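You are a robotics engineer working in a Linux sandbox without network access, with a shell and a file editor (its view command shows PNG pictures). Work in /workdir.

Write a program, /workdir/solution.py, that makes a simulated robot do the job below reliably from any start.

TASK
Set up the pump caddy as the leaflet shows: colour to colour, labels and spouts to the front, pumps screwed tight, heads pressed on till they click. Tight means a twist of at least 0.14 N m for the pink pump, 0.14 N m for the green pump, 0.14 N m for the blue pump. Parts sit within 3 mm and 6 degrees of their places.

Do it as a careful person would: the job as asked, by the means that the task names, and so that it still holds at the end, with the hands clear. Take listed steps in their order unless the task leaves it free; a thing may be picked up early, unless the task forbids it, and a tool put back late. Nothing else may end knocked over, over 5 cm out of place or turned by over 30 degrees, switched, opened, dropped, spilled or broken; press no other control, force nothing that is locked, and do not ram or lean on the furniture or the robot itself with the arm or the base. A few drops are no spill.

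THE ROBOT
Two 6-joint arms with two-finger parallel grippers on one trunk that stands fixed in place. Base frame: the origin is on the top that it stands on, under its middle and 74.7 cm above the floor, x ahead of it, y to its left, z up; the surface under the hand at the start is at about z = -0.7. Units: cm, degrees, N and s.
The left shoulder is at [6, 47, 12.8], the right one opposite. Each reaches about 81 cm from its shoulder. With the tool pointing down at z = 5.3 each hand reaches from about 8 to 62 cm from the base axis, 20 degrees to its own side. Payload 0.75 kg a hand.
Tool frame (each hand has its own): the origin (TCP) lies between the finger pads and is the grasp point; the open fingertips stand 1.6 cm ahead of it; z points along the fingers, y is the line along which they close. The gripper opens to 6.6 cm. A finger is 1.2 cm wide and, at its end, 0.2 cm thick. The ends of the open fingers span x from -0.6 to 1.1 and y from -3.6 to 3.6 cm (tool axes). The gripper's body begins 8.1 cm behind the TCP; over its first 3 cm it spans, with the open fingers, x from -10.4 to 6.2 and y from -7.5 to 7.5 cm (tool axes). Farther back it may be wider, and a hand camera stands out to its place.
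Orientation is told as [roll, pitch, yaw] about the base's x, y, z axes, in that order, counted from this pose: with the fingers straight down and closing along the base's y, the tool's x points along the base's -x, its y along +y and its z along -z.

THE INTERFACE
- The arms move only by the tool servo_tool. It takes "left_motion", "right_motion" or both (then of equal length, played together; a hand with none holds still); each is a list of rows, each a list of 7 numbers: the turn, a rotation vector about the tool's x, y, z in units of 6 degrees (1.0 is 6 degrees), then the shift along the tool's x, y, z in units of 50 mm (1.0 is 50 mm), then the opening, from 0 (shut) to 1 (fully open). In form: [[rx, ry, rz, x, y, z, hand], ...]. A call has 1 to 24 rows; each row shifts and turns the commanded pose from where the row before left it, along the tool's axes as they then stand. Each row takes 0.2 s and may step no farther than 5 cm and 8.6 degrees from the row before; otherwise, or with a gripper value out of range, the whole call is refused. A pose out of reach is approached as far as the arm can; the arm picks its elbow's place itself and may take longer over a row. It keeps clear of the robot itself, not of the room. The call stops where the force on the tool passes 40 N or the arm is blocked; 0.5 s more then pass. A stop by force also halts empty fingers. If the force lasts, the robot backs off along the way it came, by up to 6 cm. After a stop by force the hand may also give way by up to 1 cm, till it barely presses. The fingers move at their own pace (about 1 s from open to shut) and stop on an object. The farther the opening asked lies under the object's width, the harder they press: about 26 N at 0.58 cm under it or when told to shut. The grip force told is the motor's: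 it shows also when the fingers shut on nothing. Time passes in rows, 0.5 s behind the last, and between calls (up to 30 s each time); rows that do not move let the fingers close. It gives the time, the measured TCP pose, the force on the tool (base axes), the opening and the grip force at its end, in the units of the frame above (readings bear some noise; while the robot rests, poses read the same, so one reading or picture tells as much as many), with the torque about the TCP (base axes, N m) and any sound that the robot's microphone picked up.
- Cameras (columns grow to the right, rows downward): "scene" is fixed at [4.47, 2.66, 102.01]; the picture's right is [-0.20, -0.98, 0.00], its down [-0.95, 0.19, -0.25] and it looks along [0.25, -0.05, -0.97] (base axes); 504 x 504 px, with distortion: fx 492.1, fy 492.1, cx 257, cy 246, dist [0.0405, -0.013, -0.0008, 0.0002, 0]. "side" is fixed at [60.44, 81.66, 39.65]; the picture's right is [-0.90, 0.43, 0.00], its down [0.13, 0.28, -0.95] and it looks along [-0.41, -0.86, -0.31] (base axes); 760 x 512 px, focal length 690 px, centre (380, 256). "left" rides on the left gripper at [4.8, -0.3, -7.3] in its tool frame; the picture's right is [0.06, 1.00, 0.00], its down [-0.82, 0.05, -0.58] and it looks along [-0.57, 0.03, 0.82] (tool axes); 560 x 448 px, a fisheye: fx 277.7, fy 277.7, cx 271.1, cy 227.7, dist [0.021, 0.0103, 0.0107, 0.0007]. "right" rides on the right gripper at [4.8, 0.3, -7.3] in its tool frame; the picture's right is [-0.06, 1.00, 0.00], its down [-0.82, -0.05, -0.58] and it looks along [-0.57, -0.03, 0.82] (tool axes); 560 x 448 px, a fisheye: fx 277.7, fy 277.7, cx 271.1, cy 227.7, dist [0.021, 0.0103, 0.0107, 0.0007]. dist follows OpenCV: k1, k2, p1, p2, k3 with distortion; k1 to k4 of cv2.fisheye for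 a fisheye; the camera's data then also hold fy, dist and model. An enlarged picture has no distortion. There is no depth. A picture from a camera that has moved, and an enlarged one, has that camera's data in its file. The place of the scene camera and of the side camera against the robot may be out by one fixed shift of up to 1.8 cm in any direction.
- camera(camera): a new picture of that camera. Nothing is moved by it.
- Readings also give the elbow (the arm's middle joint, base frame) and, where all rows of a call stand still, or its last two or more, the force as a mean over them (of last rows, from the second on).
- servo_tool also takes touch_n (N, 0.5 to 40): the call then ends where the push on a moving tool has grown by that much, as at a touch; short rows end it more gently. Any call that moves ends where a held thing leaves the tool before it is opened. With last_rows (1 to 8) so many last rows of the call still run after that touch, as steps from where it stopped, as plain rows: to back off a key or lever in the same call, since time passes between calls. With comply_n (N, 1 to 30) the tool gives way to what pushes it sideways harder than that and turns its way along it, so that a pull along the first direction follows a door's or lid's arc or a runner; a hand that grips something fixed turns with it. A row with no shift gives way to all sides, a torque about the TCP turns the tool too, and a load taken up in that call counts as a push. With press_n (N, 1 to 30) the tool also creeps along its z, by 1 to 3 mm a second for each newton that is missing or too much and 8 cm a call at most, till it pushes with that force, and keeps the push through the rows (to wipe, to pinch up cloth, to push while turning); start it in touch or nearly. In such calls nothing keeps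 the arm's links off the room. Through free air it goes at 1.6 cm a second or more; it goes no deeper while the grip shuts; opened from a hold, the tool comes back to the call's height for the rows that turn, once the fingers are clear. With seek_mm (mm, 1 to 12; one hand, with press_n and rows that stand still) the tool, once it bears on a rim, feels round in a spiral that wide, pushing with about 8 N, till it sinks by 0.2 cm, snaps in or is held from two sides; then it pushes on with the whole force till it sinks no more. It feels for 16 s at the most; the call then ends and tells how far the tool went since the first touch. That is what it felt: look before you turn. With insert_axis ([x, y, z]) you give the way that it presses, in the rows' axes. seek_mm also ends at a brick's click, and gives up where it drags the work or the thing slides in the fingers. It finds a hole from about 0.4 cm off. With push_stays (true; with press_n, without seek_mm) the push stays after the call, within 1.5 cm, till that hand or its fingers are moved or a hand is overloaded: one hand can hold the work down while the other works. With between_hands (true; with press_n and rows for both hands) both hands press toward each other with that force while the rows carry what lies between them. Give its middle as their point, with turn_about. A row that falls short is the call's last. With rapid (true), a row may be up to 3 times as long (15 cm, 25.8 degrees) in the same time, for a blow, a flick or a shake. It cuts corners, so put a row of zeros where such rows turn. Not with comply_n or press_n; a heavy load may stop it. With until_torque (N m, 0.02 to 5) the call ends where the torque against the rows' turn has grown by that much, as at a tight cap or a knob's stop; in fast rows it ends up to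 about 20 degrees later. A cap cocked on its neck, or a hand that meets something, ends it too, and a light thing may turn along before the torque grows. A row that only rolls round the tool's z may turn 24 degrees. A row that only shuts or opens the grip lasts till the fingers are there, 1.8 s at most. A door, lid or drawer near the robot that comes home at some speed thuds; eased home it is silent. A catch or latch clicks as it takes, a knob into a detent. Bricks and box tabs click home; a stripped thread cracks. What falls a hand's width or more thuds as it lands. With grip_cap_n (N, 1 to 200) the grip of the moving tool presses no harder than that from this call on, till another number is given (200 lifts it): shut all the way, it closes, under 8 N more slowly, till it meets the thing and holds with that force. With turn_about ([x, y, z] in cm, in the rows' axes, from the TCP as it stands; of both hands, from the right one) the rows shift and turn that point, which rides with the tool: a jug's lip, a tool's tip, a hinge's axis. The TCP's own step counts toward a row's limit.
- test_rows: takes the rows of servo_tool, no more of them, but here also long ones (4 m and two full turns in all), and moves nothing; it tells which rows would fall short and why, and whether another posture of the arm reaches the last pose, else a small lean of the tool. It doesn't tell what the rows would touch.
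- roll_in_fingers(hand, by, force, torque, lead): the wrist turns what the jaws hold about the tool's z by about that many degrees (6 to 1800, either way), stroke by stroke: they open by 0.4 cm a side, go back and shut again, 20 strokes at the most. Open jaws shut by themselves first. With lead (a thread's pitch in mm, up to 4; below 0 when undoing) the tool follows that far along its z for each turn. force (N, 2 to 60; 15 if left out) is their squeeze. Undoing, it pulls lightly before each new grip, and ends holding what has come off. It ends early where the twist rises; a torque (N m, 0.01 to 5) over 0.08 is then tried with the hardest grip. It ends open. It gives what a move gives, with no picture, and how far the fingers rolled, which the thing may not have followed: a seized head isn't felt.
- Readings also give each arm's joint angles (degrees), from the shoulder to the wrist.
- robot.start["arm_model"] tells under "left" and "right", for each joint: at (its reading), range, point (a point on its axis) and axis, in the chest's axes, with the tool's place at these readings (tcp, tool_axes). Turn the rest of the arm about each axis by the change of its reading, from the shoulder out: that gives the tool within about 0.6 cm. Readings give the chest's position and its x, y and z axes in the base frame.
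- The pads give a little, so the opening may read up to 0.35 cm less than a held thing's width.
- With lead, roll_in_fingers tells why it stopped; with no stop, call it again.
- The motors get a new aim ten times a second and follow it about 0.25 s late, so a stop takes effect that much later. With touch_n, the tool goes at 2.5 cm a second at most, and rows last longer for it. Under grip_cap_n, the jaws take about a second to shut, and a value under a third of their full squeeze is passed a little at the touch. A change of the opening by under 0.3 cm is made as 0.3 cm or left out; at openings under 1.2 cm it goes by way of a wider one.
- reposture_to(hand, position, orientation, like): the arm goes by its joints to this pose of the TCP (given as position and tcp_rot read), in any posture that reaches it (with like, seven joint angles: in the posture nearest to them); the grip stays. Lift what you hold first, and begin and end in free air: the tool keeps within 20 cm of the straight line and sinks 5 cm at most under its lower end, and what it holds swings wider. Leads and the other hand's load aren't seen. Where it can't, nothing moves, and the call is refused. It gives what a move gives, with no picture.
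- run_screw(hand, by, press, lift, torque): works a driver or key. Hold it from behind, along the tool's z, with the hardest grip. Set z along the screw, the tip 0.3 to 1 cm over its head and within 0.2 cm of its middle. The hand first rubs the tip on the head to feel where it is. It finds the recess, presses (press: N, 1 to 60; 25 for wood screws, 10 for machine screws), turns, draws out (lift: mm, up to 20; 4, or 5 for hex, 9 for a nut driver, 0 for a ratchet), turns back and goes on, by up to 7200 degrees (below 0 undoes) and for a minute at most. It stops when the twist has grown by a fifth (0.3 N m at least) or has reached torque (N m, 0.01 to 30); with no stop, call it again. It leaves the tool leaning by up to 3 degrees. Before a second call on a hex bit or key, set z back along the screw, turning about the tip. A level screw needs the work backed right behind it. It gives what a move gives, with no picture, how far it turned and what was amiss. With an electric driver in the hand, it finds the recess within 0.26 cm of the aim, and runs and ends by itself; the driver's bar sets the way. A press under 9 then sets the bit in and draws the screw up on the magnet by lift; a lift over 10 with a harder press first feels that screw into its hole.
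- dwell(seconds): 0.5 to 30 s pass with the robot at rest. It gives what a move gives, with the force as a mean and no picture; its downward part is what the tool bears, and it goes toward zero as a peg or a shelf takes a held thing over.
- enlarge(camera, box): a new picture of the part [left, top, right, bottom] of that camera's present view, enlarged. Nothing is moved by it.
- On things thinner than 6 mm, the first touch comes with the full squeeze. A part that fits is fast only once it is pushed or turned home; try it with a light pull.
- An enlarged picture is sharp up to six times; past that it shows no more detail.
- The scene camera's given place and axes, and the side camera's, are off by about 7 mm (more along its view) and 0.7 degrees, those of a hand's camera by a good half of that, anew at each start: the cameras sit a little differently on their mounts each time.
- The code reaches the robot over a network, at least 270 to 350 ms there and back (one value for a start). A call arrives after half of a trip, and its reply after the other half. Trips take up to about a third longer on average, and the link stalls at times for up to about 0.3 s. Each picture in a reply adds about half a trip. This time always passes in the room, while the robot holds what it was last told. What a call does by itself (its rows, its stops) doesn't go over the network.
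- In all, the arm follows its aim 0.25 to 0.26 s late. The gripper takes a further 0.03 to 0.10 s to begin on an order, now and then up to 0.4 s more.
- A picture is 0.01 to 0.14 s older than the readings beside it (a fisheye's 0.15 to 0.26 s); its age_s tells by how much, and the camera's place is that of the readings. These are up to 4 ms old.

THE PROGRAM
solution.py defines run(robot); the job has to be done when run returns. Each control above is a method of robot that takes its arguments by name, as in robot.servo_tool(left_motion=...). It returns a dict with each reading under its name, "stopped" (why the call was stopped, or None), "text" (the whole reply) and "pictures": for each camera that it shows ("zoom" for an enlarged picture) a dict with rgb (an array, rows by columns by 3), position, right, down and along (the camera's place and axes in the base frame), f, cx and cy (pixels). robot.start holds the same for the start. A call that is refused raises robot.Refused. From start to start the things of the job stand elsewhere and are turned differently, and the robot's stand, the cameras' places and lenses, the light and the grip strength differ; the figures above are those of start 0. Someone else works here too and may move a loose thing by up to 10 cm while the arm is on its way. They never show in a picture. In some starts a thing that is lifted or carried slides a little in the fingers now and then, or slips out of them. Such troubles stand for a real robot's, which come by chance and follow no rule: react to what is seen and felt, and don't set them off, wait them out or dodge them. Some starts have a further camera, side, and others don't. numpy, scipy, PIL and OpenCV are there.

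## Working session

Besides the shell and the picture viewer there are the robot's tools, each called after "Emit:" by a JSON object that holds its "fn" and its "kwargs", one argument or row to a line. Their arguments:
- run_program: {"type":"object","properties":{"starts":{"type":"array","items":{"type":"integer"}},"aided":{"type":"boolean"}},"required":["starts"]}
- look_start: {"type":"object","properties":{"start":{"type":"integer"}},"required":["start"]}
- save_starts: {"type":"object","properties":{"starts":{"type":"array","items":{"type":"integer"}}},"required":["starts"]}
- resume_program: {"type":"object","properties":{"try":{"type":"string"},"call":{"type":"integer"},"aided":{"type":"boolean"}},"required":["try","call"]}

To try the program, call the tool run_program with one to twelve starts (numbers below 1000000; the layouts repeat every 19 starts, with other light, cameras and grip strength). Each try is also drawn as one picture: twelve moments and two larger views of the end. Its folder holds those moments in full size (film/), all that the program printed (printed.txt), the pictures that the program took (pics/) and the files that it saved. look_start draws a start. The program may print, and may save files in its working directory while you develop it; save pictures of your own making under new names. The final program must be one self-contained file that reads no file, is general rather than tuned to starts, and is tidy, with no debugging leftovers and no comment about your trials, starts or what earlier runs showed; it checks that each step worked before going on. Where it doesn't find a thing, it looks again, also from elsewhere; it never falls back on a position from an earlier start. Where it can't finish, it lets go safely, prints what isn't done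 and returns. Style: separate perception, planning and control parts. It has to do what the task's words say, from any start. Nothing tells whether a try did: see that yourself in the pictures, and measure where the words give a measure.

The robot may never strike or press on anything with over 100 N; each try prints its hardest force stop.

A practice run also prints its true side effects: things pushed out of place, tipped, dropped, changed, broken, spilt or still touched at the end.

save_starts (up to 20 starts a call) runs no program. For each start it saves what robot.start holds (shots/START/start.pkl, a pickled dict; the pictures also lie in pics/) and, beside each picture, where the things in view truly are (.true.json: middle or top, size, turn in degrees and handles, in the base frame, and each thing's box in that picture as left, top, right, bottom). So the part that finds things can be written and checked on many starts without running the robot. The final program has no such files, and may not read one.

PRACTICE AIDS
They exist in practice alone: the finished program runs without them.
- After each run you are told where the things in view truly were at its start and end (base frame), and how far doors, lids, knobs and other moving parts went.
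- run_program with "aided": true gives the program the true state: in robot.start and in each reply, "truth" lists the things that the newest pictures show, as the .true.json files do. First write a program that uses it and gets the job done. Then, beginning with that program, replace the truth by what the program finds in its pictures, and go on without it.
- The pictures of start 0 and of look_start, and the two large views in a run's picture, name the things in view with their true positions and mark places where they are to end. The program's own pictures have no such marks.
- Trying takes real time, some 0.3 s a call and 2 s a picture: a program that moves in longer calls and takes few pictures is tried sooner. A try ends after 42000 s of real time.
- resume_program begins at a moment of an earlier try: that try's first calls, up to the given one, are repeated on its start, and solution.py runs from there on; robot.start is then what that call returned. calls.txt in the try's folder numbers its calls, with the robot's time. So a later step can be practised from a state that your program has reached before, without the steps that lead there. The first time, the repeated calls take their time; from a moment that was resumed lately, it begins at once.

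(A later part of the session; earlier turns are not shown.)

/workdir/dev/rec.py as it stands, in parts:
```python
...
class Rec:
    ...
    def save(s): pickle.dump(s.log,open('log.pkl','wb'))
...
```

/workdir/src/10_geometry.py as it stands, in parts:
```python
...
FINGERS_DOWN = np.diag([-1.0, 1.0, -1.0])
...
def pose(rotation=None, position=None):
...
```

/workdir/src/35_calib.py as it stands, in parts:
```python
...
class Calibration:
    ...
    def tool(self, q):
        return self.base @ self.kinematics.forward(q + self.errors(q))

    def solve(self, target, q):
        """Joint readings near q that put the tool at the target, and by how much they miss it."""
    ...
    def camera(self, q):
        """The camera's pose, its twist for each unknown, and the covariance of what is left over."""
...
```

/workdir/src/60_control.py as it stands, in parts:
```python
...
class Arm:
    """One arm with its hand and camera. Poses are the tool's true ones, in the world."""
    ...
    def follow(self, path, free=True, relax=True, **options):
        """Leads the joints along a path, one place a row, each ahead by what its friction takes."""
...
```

```bash
cd /workdir && for f in dev/build.py dev/dv.py dev/sheet.py dev/shapefit.py dev/rec.py dev/exp_calib.py dev/exp_settle.py; do echo "#### $f"; cat $f; done
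```

```text
#### dev/build.py
import glob,sys
parts=sorted(glob.glob('/workdir/src/*.py'))+sys.argv[1:]
open('/workdir/solution.py','w').write(''.join(open(p).read() for p in parts))
#### dev/dv.py
import glob,pickle,sys,json,time
for _p in sorted(glob.glob('/workdir/src/*.py')): exec(compile(open(_p).read(),_p,'exec'))
from sheet import sheet
np.set_printoptions(precision=2,suppress=True,linewidth=190,floatmode='fixed',sign=' ')
def rpy2R(rpy): return Rotation.from_euler('xyz',rpy,degrees=True).as_matrix()@FINGERS_DOWN
def read_pose(o,h): return pose(rpy2R(o[h+'_tcp_rot']),o[h+'_position'])
def bgr(p): return np.ascontiguousarray((np.clip(p.rgb*0.9,0,1)*255).astype(np.uint8)[...,::-1])
def draw(p,fit=None,things=(),k=2):
    im=cv2.resize(bgr(p),None,fx=k,fy=k,interpolation=cv2.INTER_CUBIC)
    def dot(u,c): cv2.circle(im,(int((u[0]+.5)*k*16-8),int((u[1]+.5)*k*16-8)),18,c,-1,cv2.LINE_AA,4)
    if fit:
        for thing,points,normals,targets,sure,trust in fit.matches:
            px=p.project(apply(thing.pose,points)); m=fit.misses(thing,points,normals,targets)
            for u,mm,s in zip(px,m,sure): dot(u,(0,255,0) if abs(mm)<1.3 and s>.25 else (0,0,255) if s>.25 else (255,0,255))
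    for t in things:
        eye=apply(inverse(t.pose),p.pose[:3,3])
        for line in [s.outline(eye) for s in t.shape.solids]+[m.points for m in t.shape.marks]:
            line=np.vstack([np.linspace(a,b,6) for a,b in zip(line,np.roll(line,-1,0))])
            px=np.clip(p.project(apply(t.pose,line)),-3000,3000); cv2.polylines(im,[((px+.5)*k*16-8).astype(np.int32)],True,(0,255,255),1,cv2.LINE_AA,4)
    return im
def truth_pose(c,yaw,h): return level_pose(c[0],c[1],c[2]-h,yaw*DEG)
#### dev/sheet.py
import sys,cv2,numpy as np
def sheet(ims,out,cols=3,h=None,names=None):
    ims=[cv2.imread(i) if isinstance(i,str) else i for i in ims]
    if h: ims=[cv2.resize(i,(int(i.shape[1]*h/i.shape[0]),h),interpolation=cv2.INTER_AREA if h<i.shape[0] else cv2.INTER_CUBIC) for i in ims]
    H=max(i.shape[0] for i in ims);W=max(i.shape[1] for i in ims)
    rows=(len(ims)+cols-1)//cols;S=np.zeros((rows*H,cols*W,3),np.uint8)
    for k,i in enumerate(ims):
        y,x=k//cols*H,k%cols*W;S[y:y+i.shape[0],x:x+i.shape[1]]=i
        if names: cv2.putText(S,names[k],(x+3,y+14),0,0.5,(0,255,255),1)
    cv2.imwrite(out,S)
if __name__=='__main__':
    cols=int(sys.argv[1]);h=int(sys.argv[2]) or None;f=sys.argv[3:]
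    sheet(f,'/workdir/v/a.png',cols,h,[x.split('/')[-1][:-4] for x in f])
#### dev/shapefit.py
from dv import *
def lines_of(p,thing):
    eye=apply(inverse(thing.pose),p.pose[:3,3]); out=[]
    for src,line in [(s,s.outline(eye)) for s in thing.shape.solids if s.edge]+[(m,m.points) for m in thing.shape.marks]:
        n=max(2,int(160/len(line)))
        line=np.vstack([np.linspace(a,b,max(n,int(np.linalg.norm(a-b)/0.4)),endpoint=False) for a,b in zip(line,np.roll(line,-1,0))])
        out.append(p.project(apply(thing.pose,line)))
    return out
def sdist(px,line):
    a=line;b=np.roll(line,-1,0);d=b-a;L=(d*d).sum(1)+1e-12
    t=np.clip(((px[:,None]-a)*d).sum(-1)/L,0,1);v=px[:,None]-(a+t[...,None]*d);D=(v*v).sum(-1);k=D.argmin(1);r=np.arange(len(px))
    area=np.sign((a[:,0]*b[:,1]-a[:,1]*b[:,0]).sum())
    return np.sqrt(D[r,k])*np.sign(v[r,k,0]*d[k,1]-v[r,k,1]*d[k,0])*area
def shapefit(build,params,views,rounds=3,step=0.02,prior=0.3):
    """views: list of dict(p=Picture, pose, spread, others=[Things], colour)"""
    names=list(params); x=np.array([params[n] for n in names],float); x0=x.copy()
    for r in range(rounds):
        H=np.eye(len(x))/prior**2; g=H@(x0-x); rs=[]; cache={}
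        def shp(c,k):
            if (c,k) not in cache:
                y=x.copy()
                if k>=0: y[k]+=step
                cache[c,k]=build(dict(zip(names,y)),c)
            return cache[c,k]
        for v in views:
            p=v['p'];c=v.get('colour'); th=Thing('t',shp(c,-1),v['pose'],v['spread'])
            f=Fit(p,[th]+v.get('others',[]),None,reaches=(4,2.5)); v['fit']=f; th=f.things[0]
            if r>0 or True: v['last']=th.pose
            L0=lines_of(p,th); px=[];w=[]
            for thing,pts,nrm,tg,sure,trust in f.matches:
                if thing is not th: continue
                m=f.misses(thing,pts,nrm,tg); k=sure>.4
                if not k.any(): continue
                u=p.project(apply(thing.pose,pts)); li=int(np.argmin([abs(sdist(u,l)).mean() for l in L0]))
                px.append((li,(u+nrm*m[:,None])[k])); w.append(sure[k]*trust)
            if not px: continue
            def res(t):
                L=lines_of(p,t); return np.concatenate([sdist(u,L[li]) for li,u in px])
            r0=res(th); w=np.concatenate(w)/(1+(r0/0.8)**2)**2; rs.append(r0)
            E=np.diag([.01,.01,.01,.001,.001,.001])
            Jp=np.array([(res(th.at(nudged(th.pose,e)))-r0)/e.sum() for e in E]).T
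            Jx=np.array([(res(Thing('t',shp(c,k),th.pose))-r0)/step for k in range(len(x))]).T
            Pi=np.linalg.inv(v['spread']); A=Jp.T@(Jp*w[:,None])+Pi; B=Jp.T@(Jx*w[:,None]); gp=-Jp.T@(r0*w)+Pi@twist_between(th.pose,v['pose'])
            H+=Jx.T@(Jx*w[:,None])-B.T@np.linalg.solve(A,B); g+=-Jx.T@(r0*w)-B.T@np.linalg.solve(A,gp)
        x=x+np.linalg.solve(H,g); rs=np.concatenate(rs)
        print('round',r,'median |res| %.3f'%np.median(abs(rs)),len(rs))
    sd=np.sqrt(np.diag(np.linalg.inv(H)))
    print(', '.join('%s=%.3f(%.3f)'%t for t in zip(names,x,sd))); return dict(zip(names,x))
#### dev/rec.py

import pickle
class Rec:
    def __init__(s,robot): s.r=robot; s.start=robot.start; s.Refused=robot.Refused; s.log=[('start',{},dict(robot.start))]; s.truth={}; s.note(robot.start)
    def note(s,o):
        for t in o.get('truth') or []: s.truth[t['name']]=t
    def __getattr__(s,n):
        def f(**k):
            o=getattr(s.r,n)(**k); s.log.append((n,k,dict(o))); s.note(o); return o
        return f
    def save(s): pickle.dump(s.log,open('log.pkl','wb'))
np.set_printoptions(precision=2,suppress=True,linewidth=190,floatmode='fixed',sign=' ')
def rpy2R(rpy): return Rotation.from_euler('xyz',rpy,degrees=True).as_matrix()@FINGERS_DOWN
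def fmt(tw): return str(tw/np.r_[1,1,1,DEG,DEG,DEG])
#### dev/exp_calib.py

import pickle
def rpy2R(rpy): return Rotation.from_euler('xyz',rpy,degrees=True).as_matrix()@FINGERS_DOWN
def run(robot):
    log=[('start',{},dict(robot.start))]
    def call(n,**k):
        o=getattr(robot,n)(**k); log.append((n,k,dict(o))); return o
    st=robot.start; rng=np.random.default_rng(1)
    cmd={h:pose(rpy2R(st[h+'_tcp_rot']),st[h+'_position']) for h in SIDES}
    kin={h:Kinematics(st,h) for h in SIDES}
    def go(h,T,op=1.0):
        tw=twist_between(cmd[h],T); n=int(max(1,np.ceil(np.linalg.norm(tw[:3])/4),np.ceil(np.linalg.norm(tw[3:])/DEG/8)))
        rows=[];A=cmd[h]
        for i in range(n):
            B=blend(cmd[h],T,(i+1)/n); D=inverse(A)@B; rows.append([*map(float,rot_vector(D[:3,:3])/DEG/6),*map(float,D[:3,3]/5),op]);A=B
        rows.append([0,0,0,0,0,0,op])
        for i in range(0,len(rows),24): o=call('servo_tool',**{h+'_motion':rows[i:i+24]})
        cmd[h]=T
        if o['stopped']: print('STOP',o['stopped'])
        return o
    def P(p,rpy=(0,0,0)): return pose(rpy2R(rpy),p)
    park={'left':P([25,50,26]),'right':P([25,-50,26])}
    for h in SIDES: go(h,P([*cmd[h][:2,3],24])); go(h,park[h])
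    call('camera',camera='scene')
    call('enlarge',camera='scene',box=[100,100,400,400])
    C=np.array([30.8,2.1,0])
    for h,sg in (('left',1),('right',-1)):
        go(h,P([27,2+4*sg,20]))
        go(h,P([29,2+2*sg,12]))
        for op in (1,0.75,0.5,0.25,0,1):
            go(h,cmd[h],op); call('dwell',seconds=1.0); call('camera',camera=h)
            if op in (0,.5): call('enlarge',camera=h,box=[170,110,390,270])
        q=kin[h].solve(cmd[h],kin[h].at)[0]
        n=0
        while n<22:
            yaw=rng.uniform(-100,100); tilt=rng.uniform(0,35)*(n%2); az=rng.normal(-sg*65,35)*DEG
            R=rot(np.array([np.sin(az),-np.cos(az),0])*tilt*DEG)@rpy2R([0,0,yaw])
            z=rng.uniform(9,22); aim=C+[rng.uniform(-4,4),rng.uniform(-6,6),4]
            look=R@unit([-0.35,0,0.93]); cam=aim-look*(z+7-4)/(-look[2]); p=cam-R@[4.8,0,-7.3]
            T=pose(R,p); q2,miss=kin[h].solve(T,q)
            if miss>0.01 or q2[2]<30 or p[1]>9 or p[1]<-12 or p[0]>40 or p[0]<18 or p[2]<9 or -look[2]<0.6 or abs(q2[5])>165 or q2[4]<25: continue
            if p[2]<15 and p[1]>4: continue
            go(h,T); q=q2; call('camera',camera=h); n+=1
        go(h,P([27,2+4*sg,20])); go(h,park[h])
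    pickle.dump(log,open('log.pkl','wb'))
#### dev/exp_settle.py
def run(robot):
    rb=Rec(robot); rng=np.random.default_rng(0)
    for side,sg in (('left',1),('right',-1)):
        arm=Arm(rb,side)
        def line(T,step):
            A=arm.tool; tw=twist_between(A,T); n=int(max(1,np.ceil(np.linalg.norm(tw[:3])/step),np.ceil(np.linalg.norm(tw[3:])/DEG/6))); q=arm.q; P=[]
            for i in range(n): q=arm.solve(nudged(A,tw*(i+1)/n),q)[0]; P.append(q)
            return P
        T0=pose(FINGERS_DOWN,[30,sg*8,16])
        arm.follow(line(shifted(T0,[0,sg*10,8]),2.5)); 
        for relax in (True,False):
            for i in range(9):
                s=[3,0.5,0.15][i%3]
                T=nudged(T0 if i%3==0 else arm.tool,rng.normal(0,s,6)*[1,1,0.4,DEG*2,DEG*2,DEG*2]); P=line(T,1.5); out=[]
                for k in range(3):
                    arm.follow(P,relax=relax); P=P[-1:]; e=twist_between(arm.tool,T); out.append('%.2f,%.2f/%.2f'%(np.linalg.norm(e[:2]),abs(e[2]),np.linalg.norm(e[3:])/DEG))
                q=arm.q; arm.read(rb.dwell(seconds=1.5))
                print(side,relax,s,out,'qerr',P[0]-q,'creep',arm.q-q)
            print(arm.friction.state.T)
        arm.follow(line(shifted(T0,[0,sg*35,10]),2.5))
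    rb.save()
```

View /workdir/start0/pics/000_scene.png

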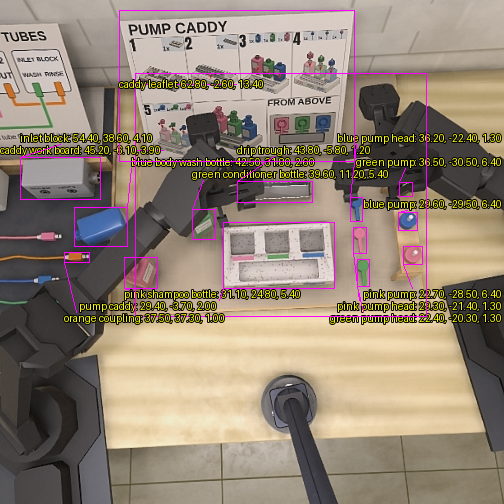

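View /workdir/start0/pics/000_side.png

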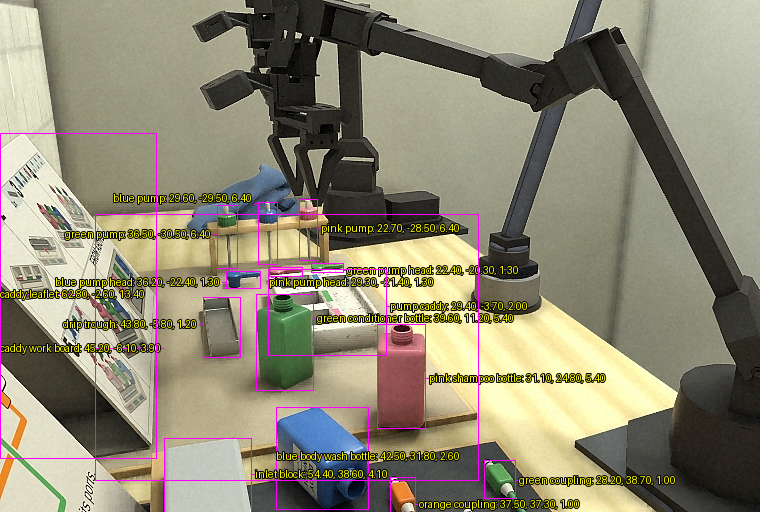

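```bash
cd /workdir && cat truth_all.txt; ls runs/004_start0/pics runs/005_start17 shots/0 shots/0/pics; cat shots/0/pics/000_scene.true.json | head -c 3500
```

```text
--- 0 ['scene.png', 'left.png', 'right.png', 'side.png']
   blue body wash bottle [42.5, 31.8, 2.6] [4.9, 4.9, 10.5] 99.0 90 [0.2, 5.1] 
   blue pump [29.6, -29.5, 6.4] [3.2, 3.2, 11.2] -99.0 0 [0.8, 12.0] 
   blue pump head [36.2, -22.4, 1.3] [2.5, 5.5, 2.3] -99.0 0 [0.2, 2.5] 
   caddy leaflet [62.8, -2.6, 13.4] [42.0, 19.3, 26.5] -99.0 0 [0.2, 26.7] 
   caddy work board [45.2, -6.1, 3.9] [60.0, 54.0, 9.3] -99.0 0 [-0.7, 8.6] 
   drip trough [43.8, -5.8, 1.2] [16.0, 3.8, 2.0] -99.0 0 [0.2, 2.2] 
   green conditioner bottle [39.6, 11.2, 5.4] [4.9, 4.9, 10.5] -67.0 0 [0.2, 10.7] 
   green coupling [28.2, 38.7, 1.0] [1.6, 1.6, 4.1] -106.0 90 [0.2, 1.8] 
   green pump [36.5, -30.5, 6.4] [3.2, 3.2, 11.2] -99.0 0 [0.8, 12.0] 
   green pump head [22.4, -20.3, 1.3] [2.5, 5.5, 2.3] -99.0 0 [0.2, 2.5] 
   inlet block [54.4, 38.6, 4.1] [16.1, 6.0, 7.8] -99.0 0 [0.2, 8.0] 
   orange coupling [37.5, 37.3, 1.0] [1.6, 1.6, 4.1] -106.0 90 [0.2, 1.8] 
   pink pump [22.7, -28.5, 6.4] [3.2, 3.2, 11.2] -99.0 0 [0.8, 12.0] 
   pink pump head [29.3, -21.4, 1.3] [2.5, 5.5, 2.3] -99.0 0 [0.2, 2.5] 
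   pink shampoo bottle [31.1, 24.8, 5.4] [4.9, 4.9, 10.5] -28.0 0 [0.2, 10.7] 
   pump caddy [29.4, -3.7, 2.0] [22.5, 12.5, 3.6] -99.0 0 [0.2, 3.8] 
--- 1 ['scene.png', 'left.png', 'right.png', 'side.png']
   blue body wash bottle [35.8, 30.9, 3.3] [4.9, 4.9, 10.5] -22.0 90 [0.8, 5.7] 
   blue coupling [24.4, 42.0, 1.6] [1.6, 1.6, 4.1] -102.0 90 [0.8, 2.4] 
   blue pump [26.5, -31.5, 7.0] [3.2, 3.2, 11.2] -94.0 0 [1.4, 12.6] 
   blue pump head [32.5, -23.9, 2.0] [2.5, 5.5, 2.3] -94.0 0 [0.8, 3.1] 
   dosing pump [45.7, 60.5, 6.3] [19.0, 8.5, 10.9] -94.0 0 [0.8, 11.7] 
   drip trough [39.5, 2.1, 1.8] [16.0, 3.8, 2.0] 57.0 0 [0.8, 2.8] 
   green conditioner bottle [9.0, 14.1, 5.2] [4.9, 4.9, 10.5] -112.0 0 [-0.1, 10.4] 
   green pump [33.5, -31.9, 7.0] [3.2, 3.2, 11.2] -94.0 0 [1.4, 12.6] 
   green pump head [18.5, -23.0, 2.0] [2.5, 5.5, 2.3] -94.0 0 [0.8, 3.1] 
   inlet block [45.5, 38.4, 4.7] [16.1, 6.0, 7.8] -94.0 0 [0.8, 8.6] 
   orange coupling [28.7, 35.8, 1.6] [1.6, 1.6, 4.1] -102.0 90 [0.8, 2.4] 
   pink coupling [33.8, 41.4, 1.6] [1.6, 1.6, 4.1] -102.0 90 [0.8, 2.4] 
   pink pump [19.5, -31.0, 7.0] [3.2, 3.2, 11.2] -94.0 0 [1.4, 12.6] 
   pink pump head [25.5, -23.4, 2.0] [2.5, 5.5, 2.3] -94.0 0 [0.8, 3.1] 
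   pink shampoo bottle [38.1, -11.4, 6.1] [4.9, 4.9, 10.5] -149.0 0 [0.8, 11.3] 
   tube chart [60.7, 51.0, 14.1] [42.0, 19.3, 26.5] -94.0 0 [0.8, 27.4] 
--- 2 ['scene.png', 'left.png', 'right.png', 'side.png']
   blue body wash bottle [41.4, 16.6, 6.0] [4.9, 4.9, 10.5] 76.0 0 [0.7, 11.2] 
   blue pump [30.5, -31.0, 6.9] [3.2, 3.2, 11.2] -94.0 0 [1.3, 12.5] 
   blue pump head [38.1, -21.4, 1.9] [2.5, 5.5, 2.3] 134.0 0 [0.7, 3.0] 
runs/004_start0/pics:
000_left.json
000_left.png
000_right.json
000_right.png
000_scene.json
000_scene.png
000_side.json
000_side.png
004_zoom.json
004_zoom.png
005_zoom.json
005_zoom.png
006_zoom.json
006_zoom.png
007_zoom.json
007_zoom.png
008_zoom.json
008_zoom.png
009_zoom.json
009_zoom.png
010_zoom.json
010_zoom.png
011_zoom.json
011_zoom.png
012_zoom.json
012_zoom.png
013_zoom.json
013_zoom.png
014_zoom.json
014_zoom.png
075_right.json
075_right.png
076_zoom.json
076_zoom.png
080_right.json
080_right.png
081_zoom.json
081_zoom.png
085_right.json
085_right.png
086_zoom.json
086_zoom.png
088_right.json
088_right.png
089_zoom.json
089_zoom.png
091_right.json
091_right.png
093_zoom.json
093_zoom.png

runs/005_start17:
calls.txt
film
film.png
log.pkl
pics
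printed.txt
solution.py

shots/0:
pics
start.pkl

shots/0/pics:
000_left.json
000_left.png
000_left.true.json
000_right.json
000_right.png
000_right.true.json
000_scene.json
000_scene.png
000_scene.true.json
000_side.json
000_side.png
000_side.true.json
{"time_s": 0.0, "things": [{"name": "pink shampoo bottle", "centre": [31.1, 24.8, 5.4], "size": [4.9, 4.9, 10.5], "yaw": -28.0, "tilt": 0, "foot_top_z": [0.2, 10.7], "box": [124, 257, 157, 288]}, {"name": "green conditioner bottle", "centre": [39.6, 11.2, 5.4], "size": [4.9, 4.9, 10.5], "yaw": -67.0, "tilt": 0, "foot_top_z": [0.2, 10.7], "box": [192, 209, 215, 239]}, {"name": "blue body wash bottle", "centre": [42.5, 31.8, 2.6], "size": [4.9, 4.9, 10.5], "yaw": 99.0, "tilt": 90, "foot_top_z": [0.2, 5.1], "box": [74, 207, 127, 246]}, {"name": "drip trough", "centre": [43.8, -5.8, 1.2], "size": [16.0, 3.8, 2.0], "yaw": -99.0, "tilt": 0, "foot_top_z": [0.2, 2.2], "box": [237, 181, 312, 202]}, {"name": "pink pump", "centre": [22.7, -28.5, 6.4], "size": [3.2, 3.2, 11.2], "yaw": -99.0, "tilt": 0, "foot_top_z": [0.8, 12.0], "box": [403, 246, 422, 264]}, {"name": "pink pump head", "centre": [29.3, -21.4, 1.3], "size": [2.5, 5.5, 2.3], "yaw": -99.0, "tilt": 0, "foot_top_z": [0.2, 2.5], "box": [353, 227, 366, 253]}, {"name": "green pump", "centre": [36.5, -30.5, 6.4], "size": [3.2, 3.2, 11.2], "yaw": -99.0, "tilt": 0, "foot_top_z": [0.8, 12.0], "box": [399, 182, 412, 196]}, {"name": "green pump head", "centre": [22.4, -20.3, 1.3], "size": [2.5, 5.5, 2.3], "yaw": -99.0, "tilt": 0, "foot_top_z": [0.2, 2.5], "box": [357, 259, 369, 286]}, {"name": "blue pump", "centre": [29.6, -29.5, 6.4], "size": [3.2, 3.2, 11.2], "yaw": -99.0, "tilt": 0, "foot_top_z": [0.8, 12.0], "box": [398, 212, 417, 230]}, {"name": "blue pump head", "centre": [36.2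, -22.4, 1.3], "size": [2.5, 5.5, 2.3], "yaw": -99.0, "tilt": 0, "foot_top_z": [0.2, 2.5], "box": [350, 197, 362, 221]}, {"name": "pump caddy", "centre": [29.4, -3.7, 2.0], "size": [22.5, 12.5, 3.6], "yaw": -99.0, "tilt": 0, "foot_top_z": [0.2, 3.8], "box": [223, 222, 334, 288]}, {"name": "caddy work board", "centre": [45.2, -6.1, 3.9], "size": [60.0, 54.0, 9.3], "yaw": -99.0, "tilt": 0, "foot_top_z": [-0.7, 8.6], "box": [135, 73, 426, 316]}, {"name": "caddy leaflet", "centre": [62.8, -2.6, 13.4], "size": [42.0, 19.3, 26.5], "yaw": -99.0, "tilt": 0, "foot_top_z": [0.2, 26.7], "box": [119, 10, 354, 161]}, {"name": "orange coupling", "centre": [37.5, 37.3, 1.0], "size": [1.6, 1.6, 4.1], "yaw": -106.0, "tilt": 90, "foot_top_z": [0.2, 1.8], "box": [64, 252, 89, 262]}, {"name": "green coupling", "centre": [28.2, 38.7, 1.0], "size": [1.6, 1.6, 4.1], "yaw": -106.0, "tilt": 90, "foot_top_z": [0.2, 1.8]}, {"name": "inlet block", "centre": [54.4, 38.6, 4.1], "size": [16.1, 6.0, 7.8], "yaw": -99.0, "tilt": 0, "foot_top_z": [0.2, 8.0], "box": [20, 157, 100, 199]}]}
```

```bash
cd /workdir && python3 dev/sheet.py 3 448 runs/004_start0/pics/{075_right,076_zoom,080_right,081_zoom,085_right,086_zoom,088_right,089_zoom,093_zoom}.png
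```

```text
(no output)
```

View /workdir/v/a.png

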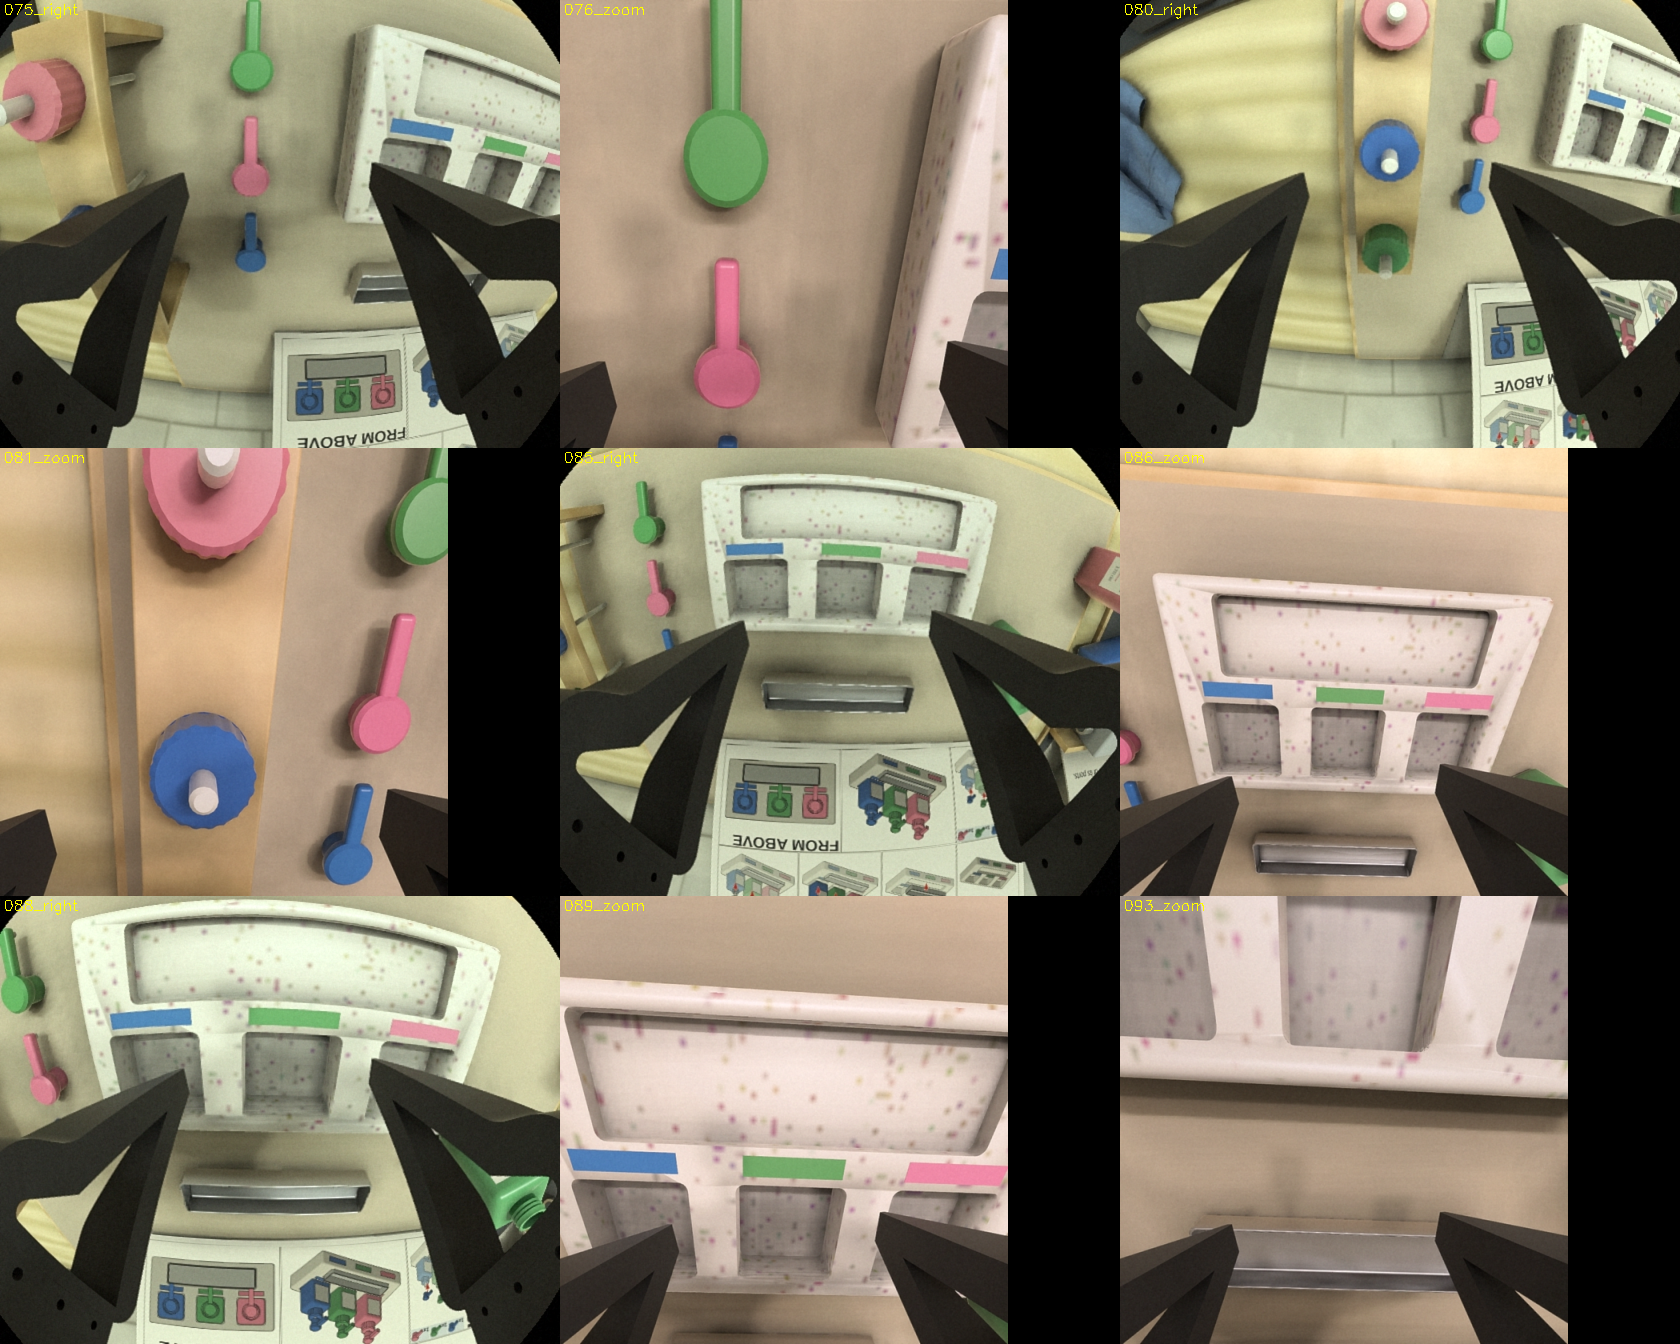

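```bash
cd /workdir && cat > dev/exp_park.py <<'EOF'
def run(robot):
    rb=Rec(robot)
    for side,sg in (('left',1),('right',-1)):
        arm=Arm(rb,side)
        q1=arm.solve(pose(FINGERS_DOWN,[*arm.tool[:2,3],25]))[0]
        q2=arm.solve(pose(FINGERS_DOWN,[26,sg*56,28]),q1)[0]
        P=list(np.linspace(arm.q,q1,3)[1:])+list(np.linspace(q1,q2,16)[1:])
        print(side,arm.follow(P),q2,arm.q)
    rb.camera(camera='scene')
    rb.enlarge(camera='scene',box=[150,130,400,380])
    rb.enlarge(camera='scene',box=[0,130,250,380])
    rb.save()
EOF
python3 dev/build.py dev/rec.py dev/exp_park.py; cat runs/004_start0/pics/004_zoom.json; python3 -c "
import cv2,glob
for f in sorted(glob.glob('runs/004_start0/pics/*zoom.png')): print(f,cv2.imread(f).shape)"
```

```text
{"position": [60.44, 81.66, 39.65], "right": [-0.904, 0.4275, 0.0], "down": [0.1341, 0.2836, -0.9495], "along": [-0.4059, -0.8584, -0.3138], "f": 3213.4, "cx": 915.3, "cy": 307.2, "age_s": 0.058}runs/004_start0/pics/004_zoom.png (512, 760, 3)
runs/004_start0/pics/005_zoom.png (512, 760, 3)
runs/004_start0/pics/006_zoom.png (512, 760, 3)
runs/004_start0/pics/007_zoom.png (512, 760, 3)
runs/004_start0/pics/008_zoom.png (512, 760, 3)
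runs/004_start0/pics/009_zoom.png (512, 760, 3)
runs/004_start0/pics/010_zoom.png (504, 504, 3)
runs/004_start0/pics/011_zoom.png (504, 504, 3)
runs/004_start0/pics/012_zoom.png (504, 504, 3)
runs/004_start0/pics/013_zoom.png (504, 504, 3)
runs/004_start0/pics/014_zoom.png (504, 504, 3)
runs/004_start0/pics/076_zoom.png (560, 560, 3)
runs/004_start0/pics/081_zoom.png (560, 560, 3)
runs/004_start0/pics/086_zoom.png (560, 560, 3)
runs/004_start0/pics/089_zoom.png (560, 560, 3)
runs/004_start0/pics/093_zoom.png (560, 560, 3)
```

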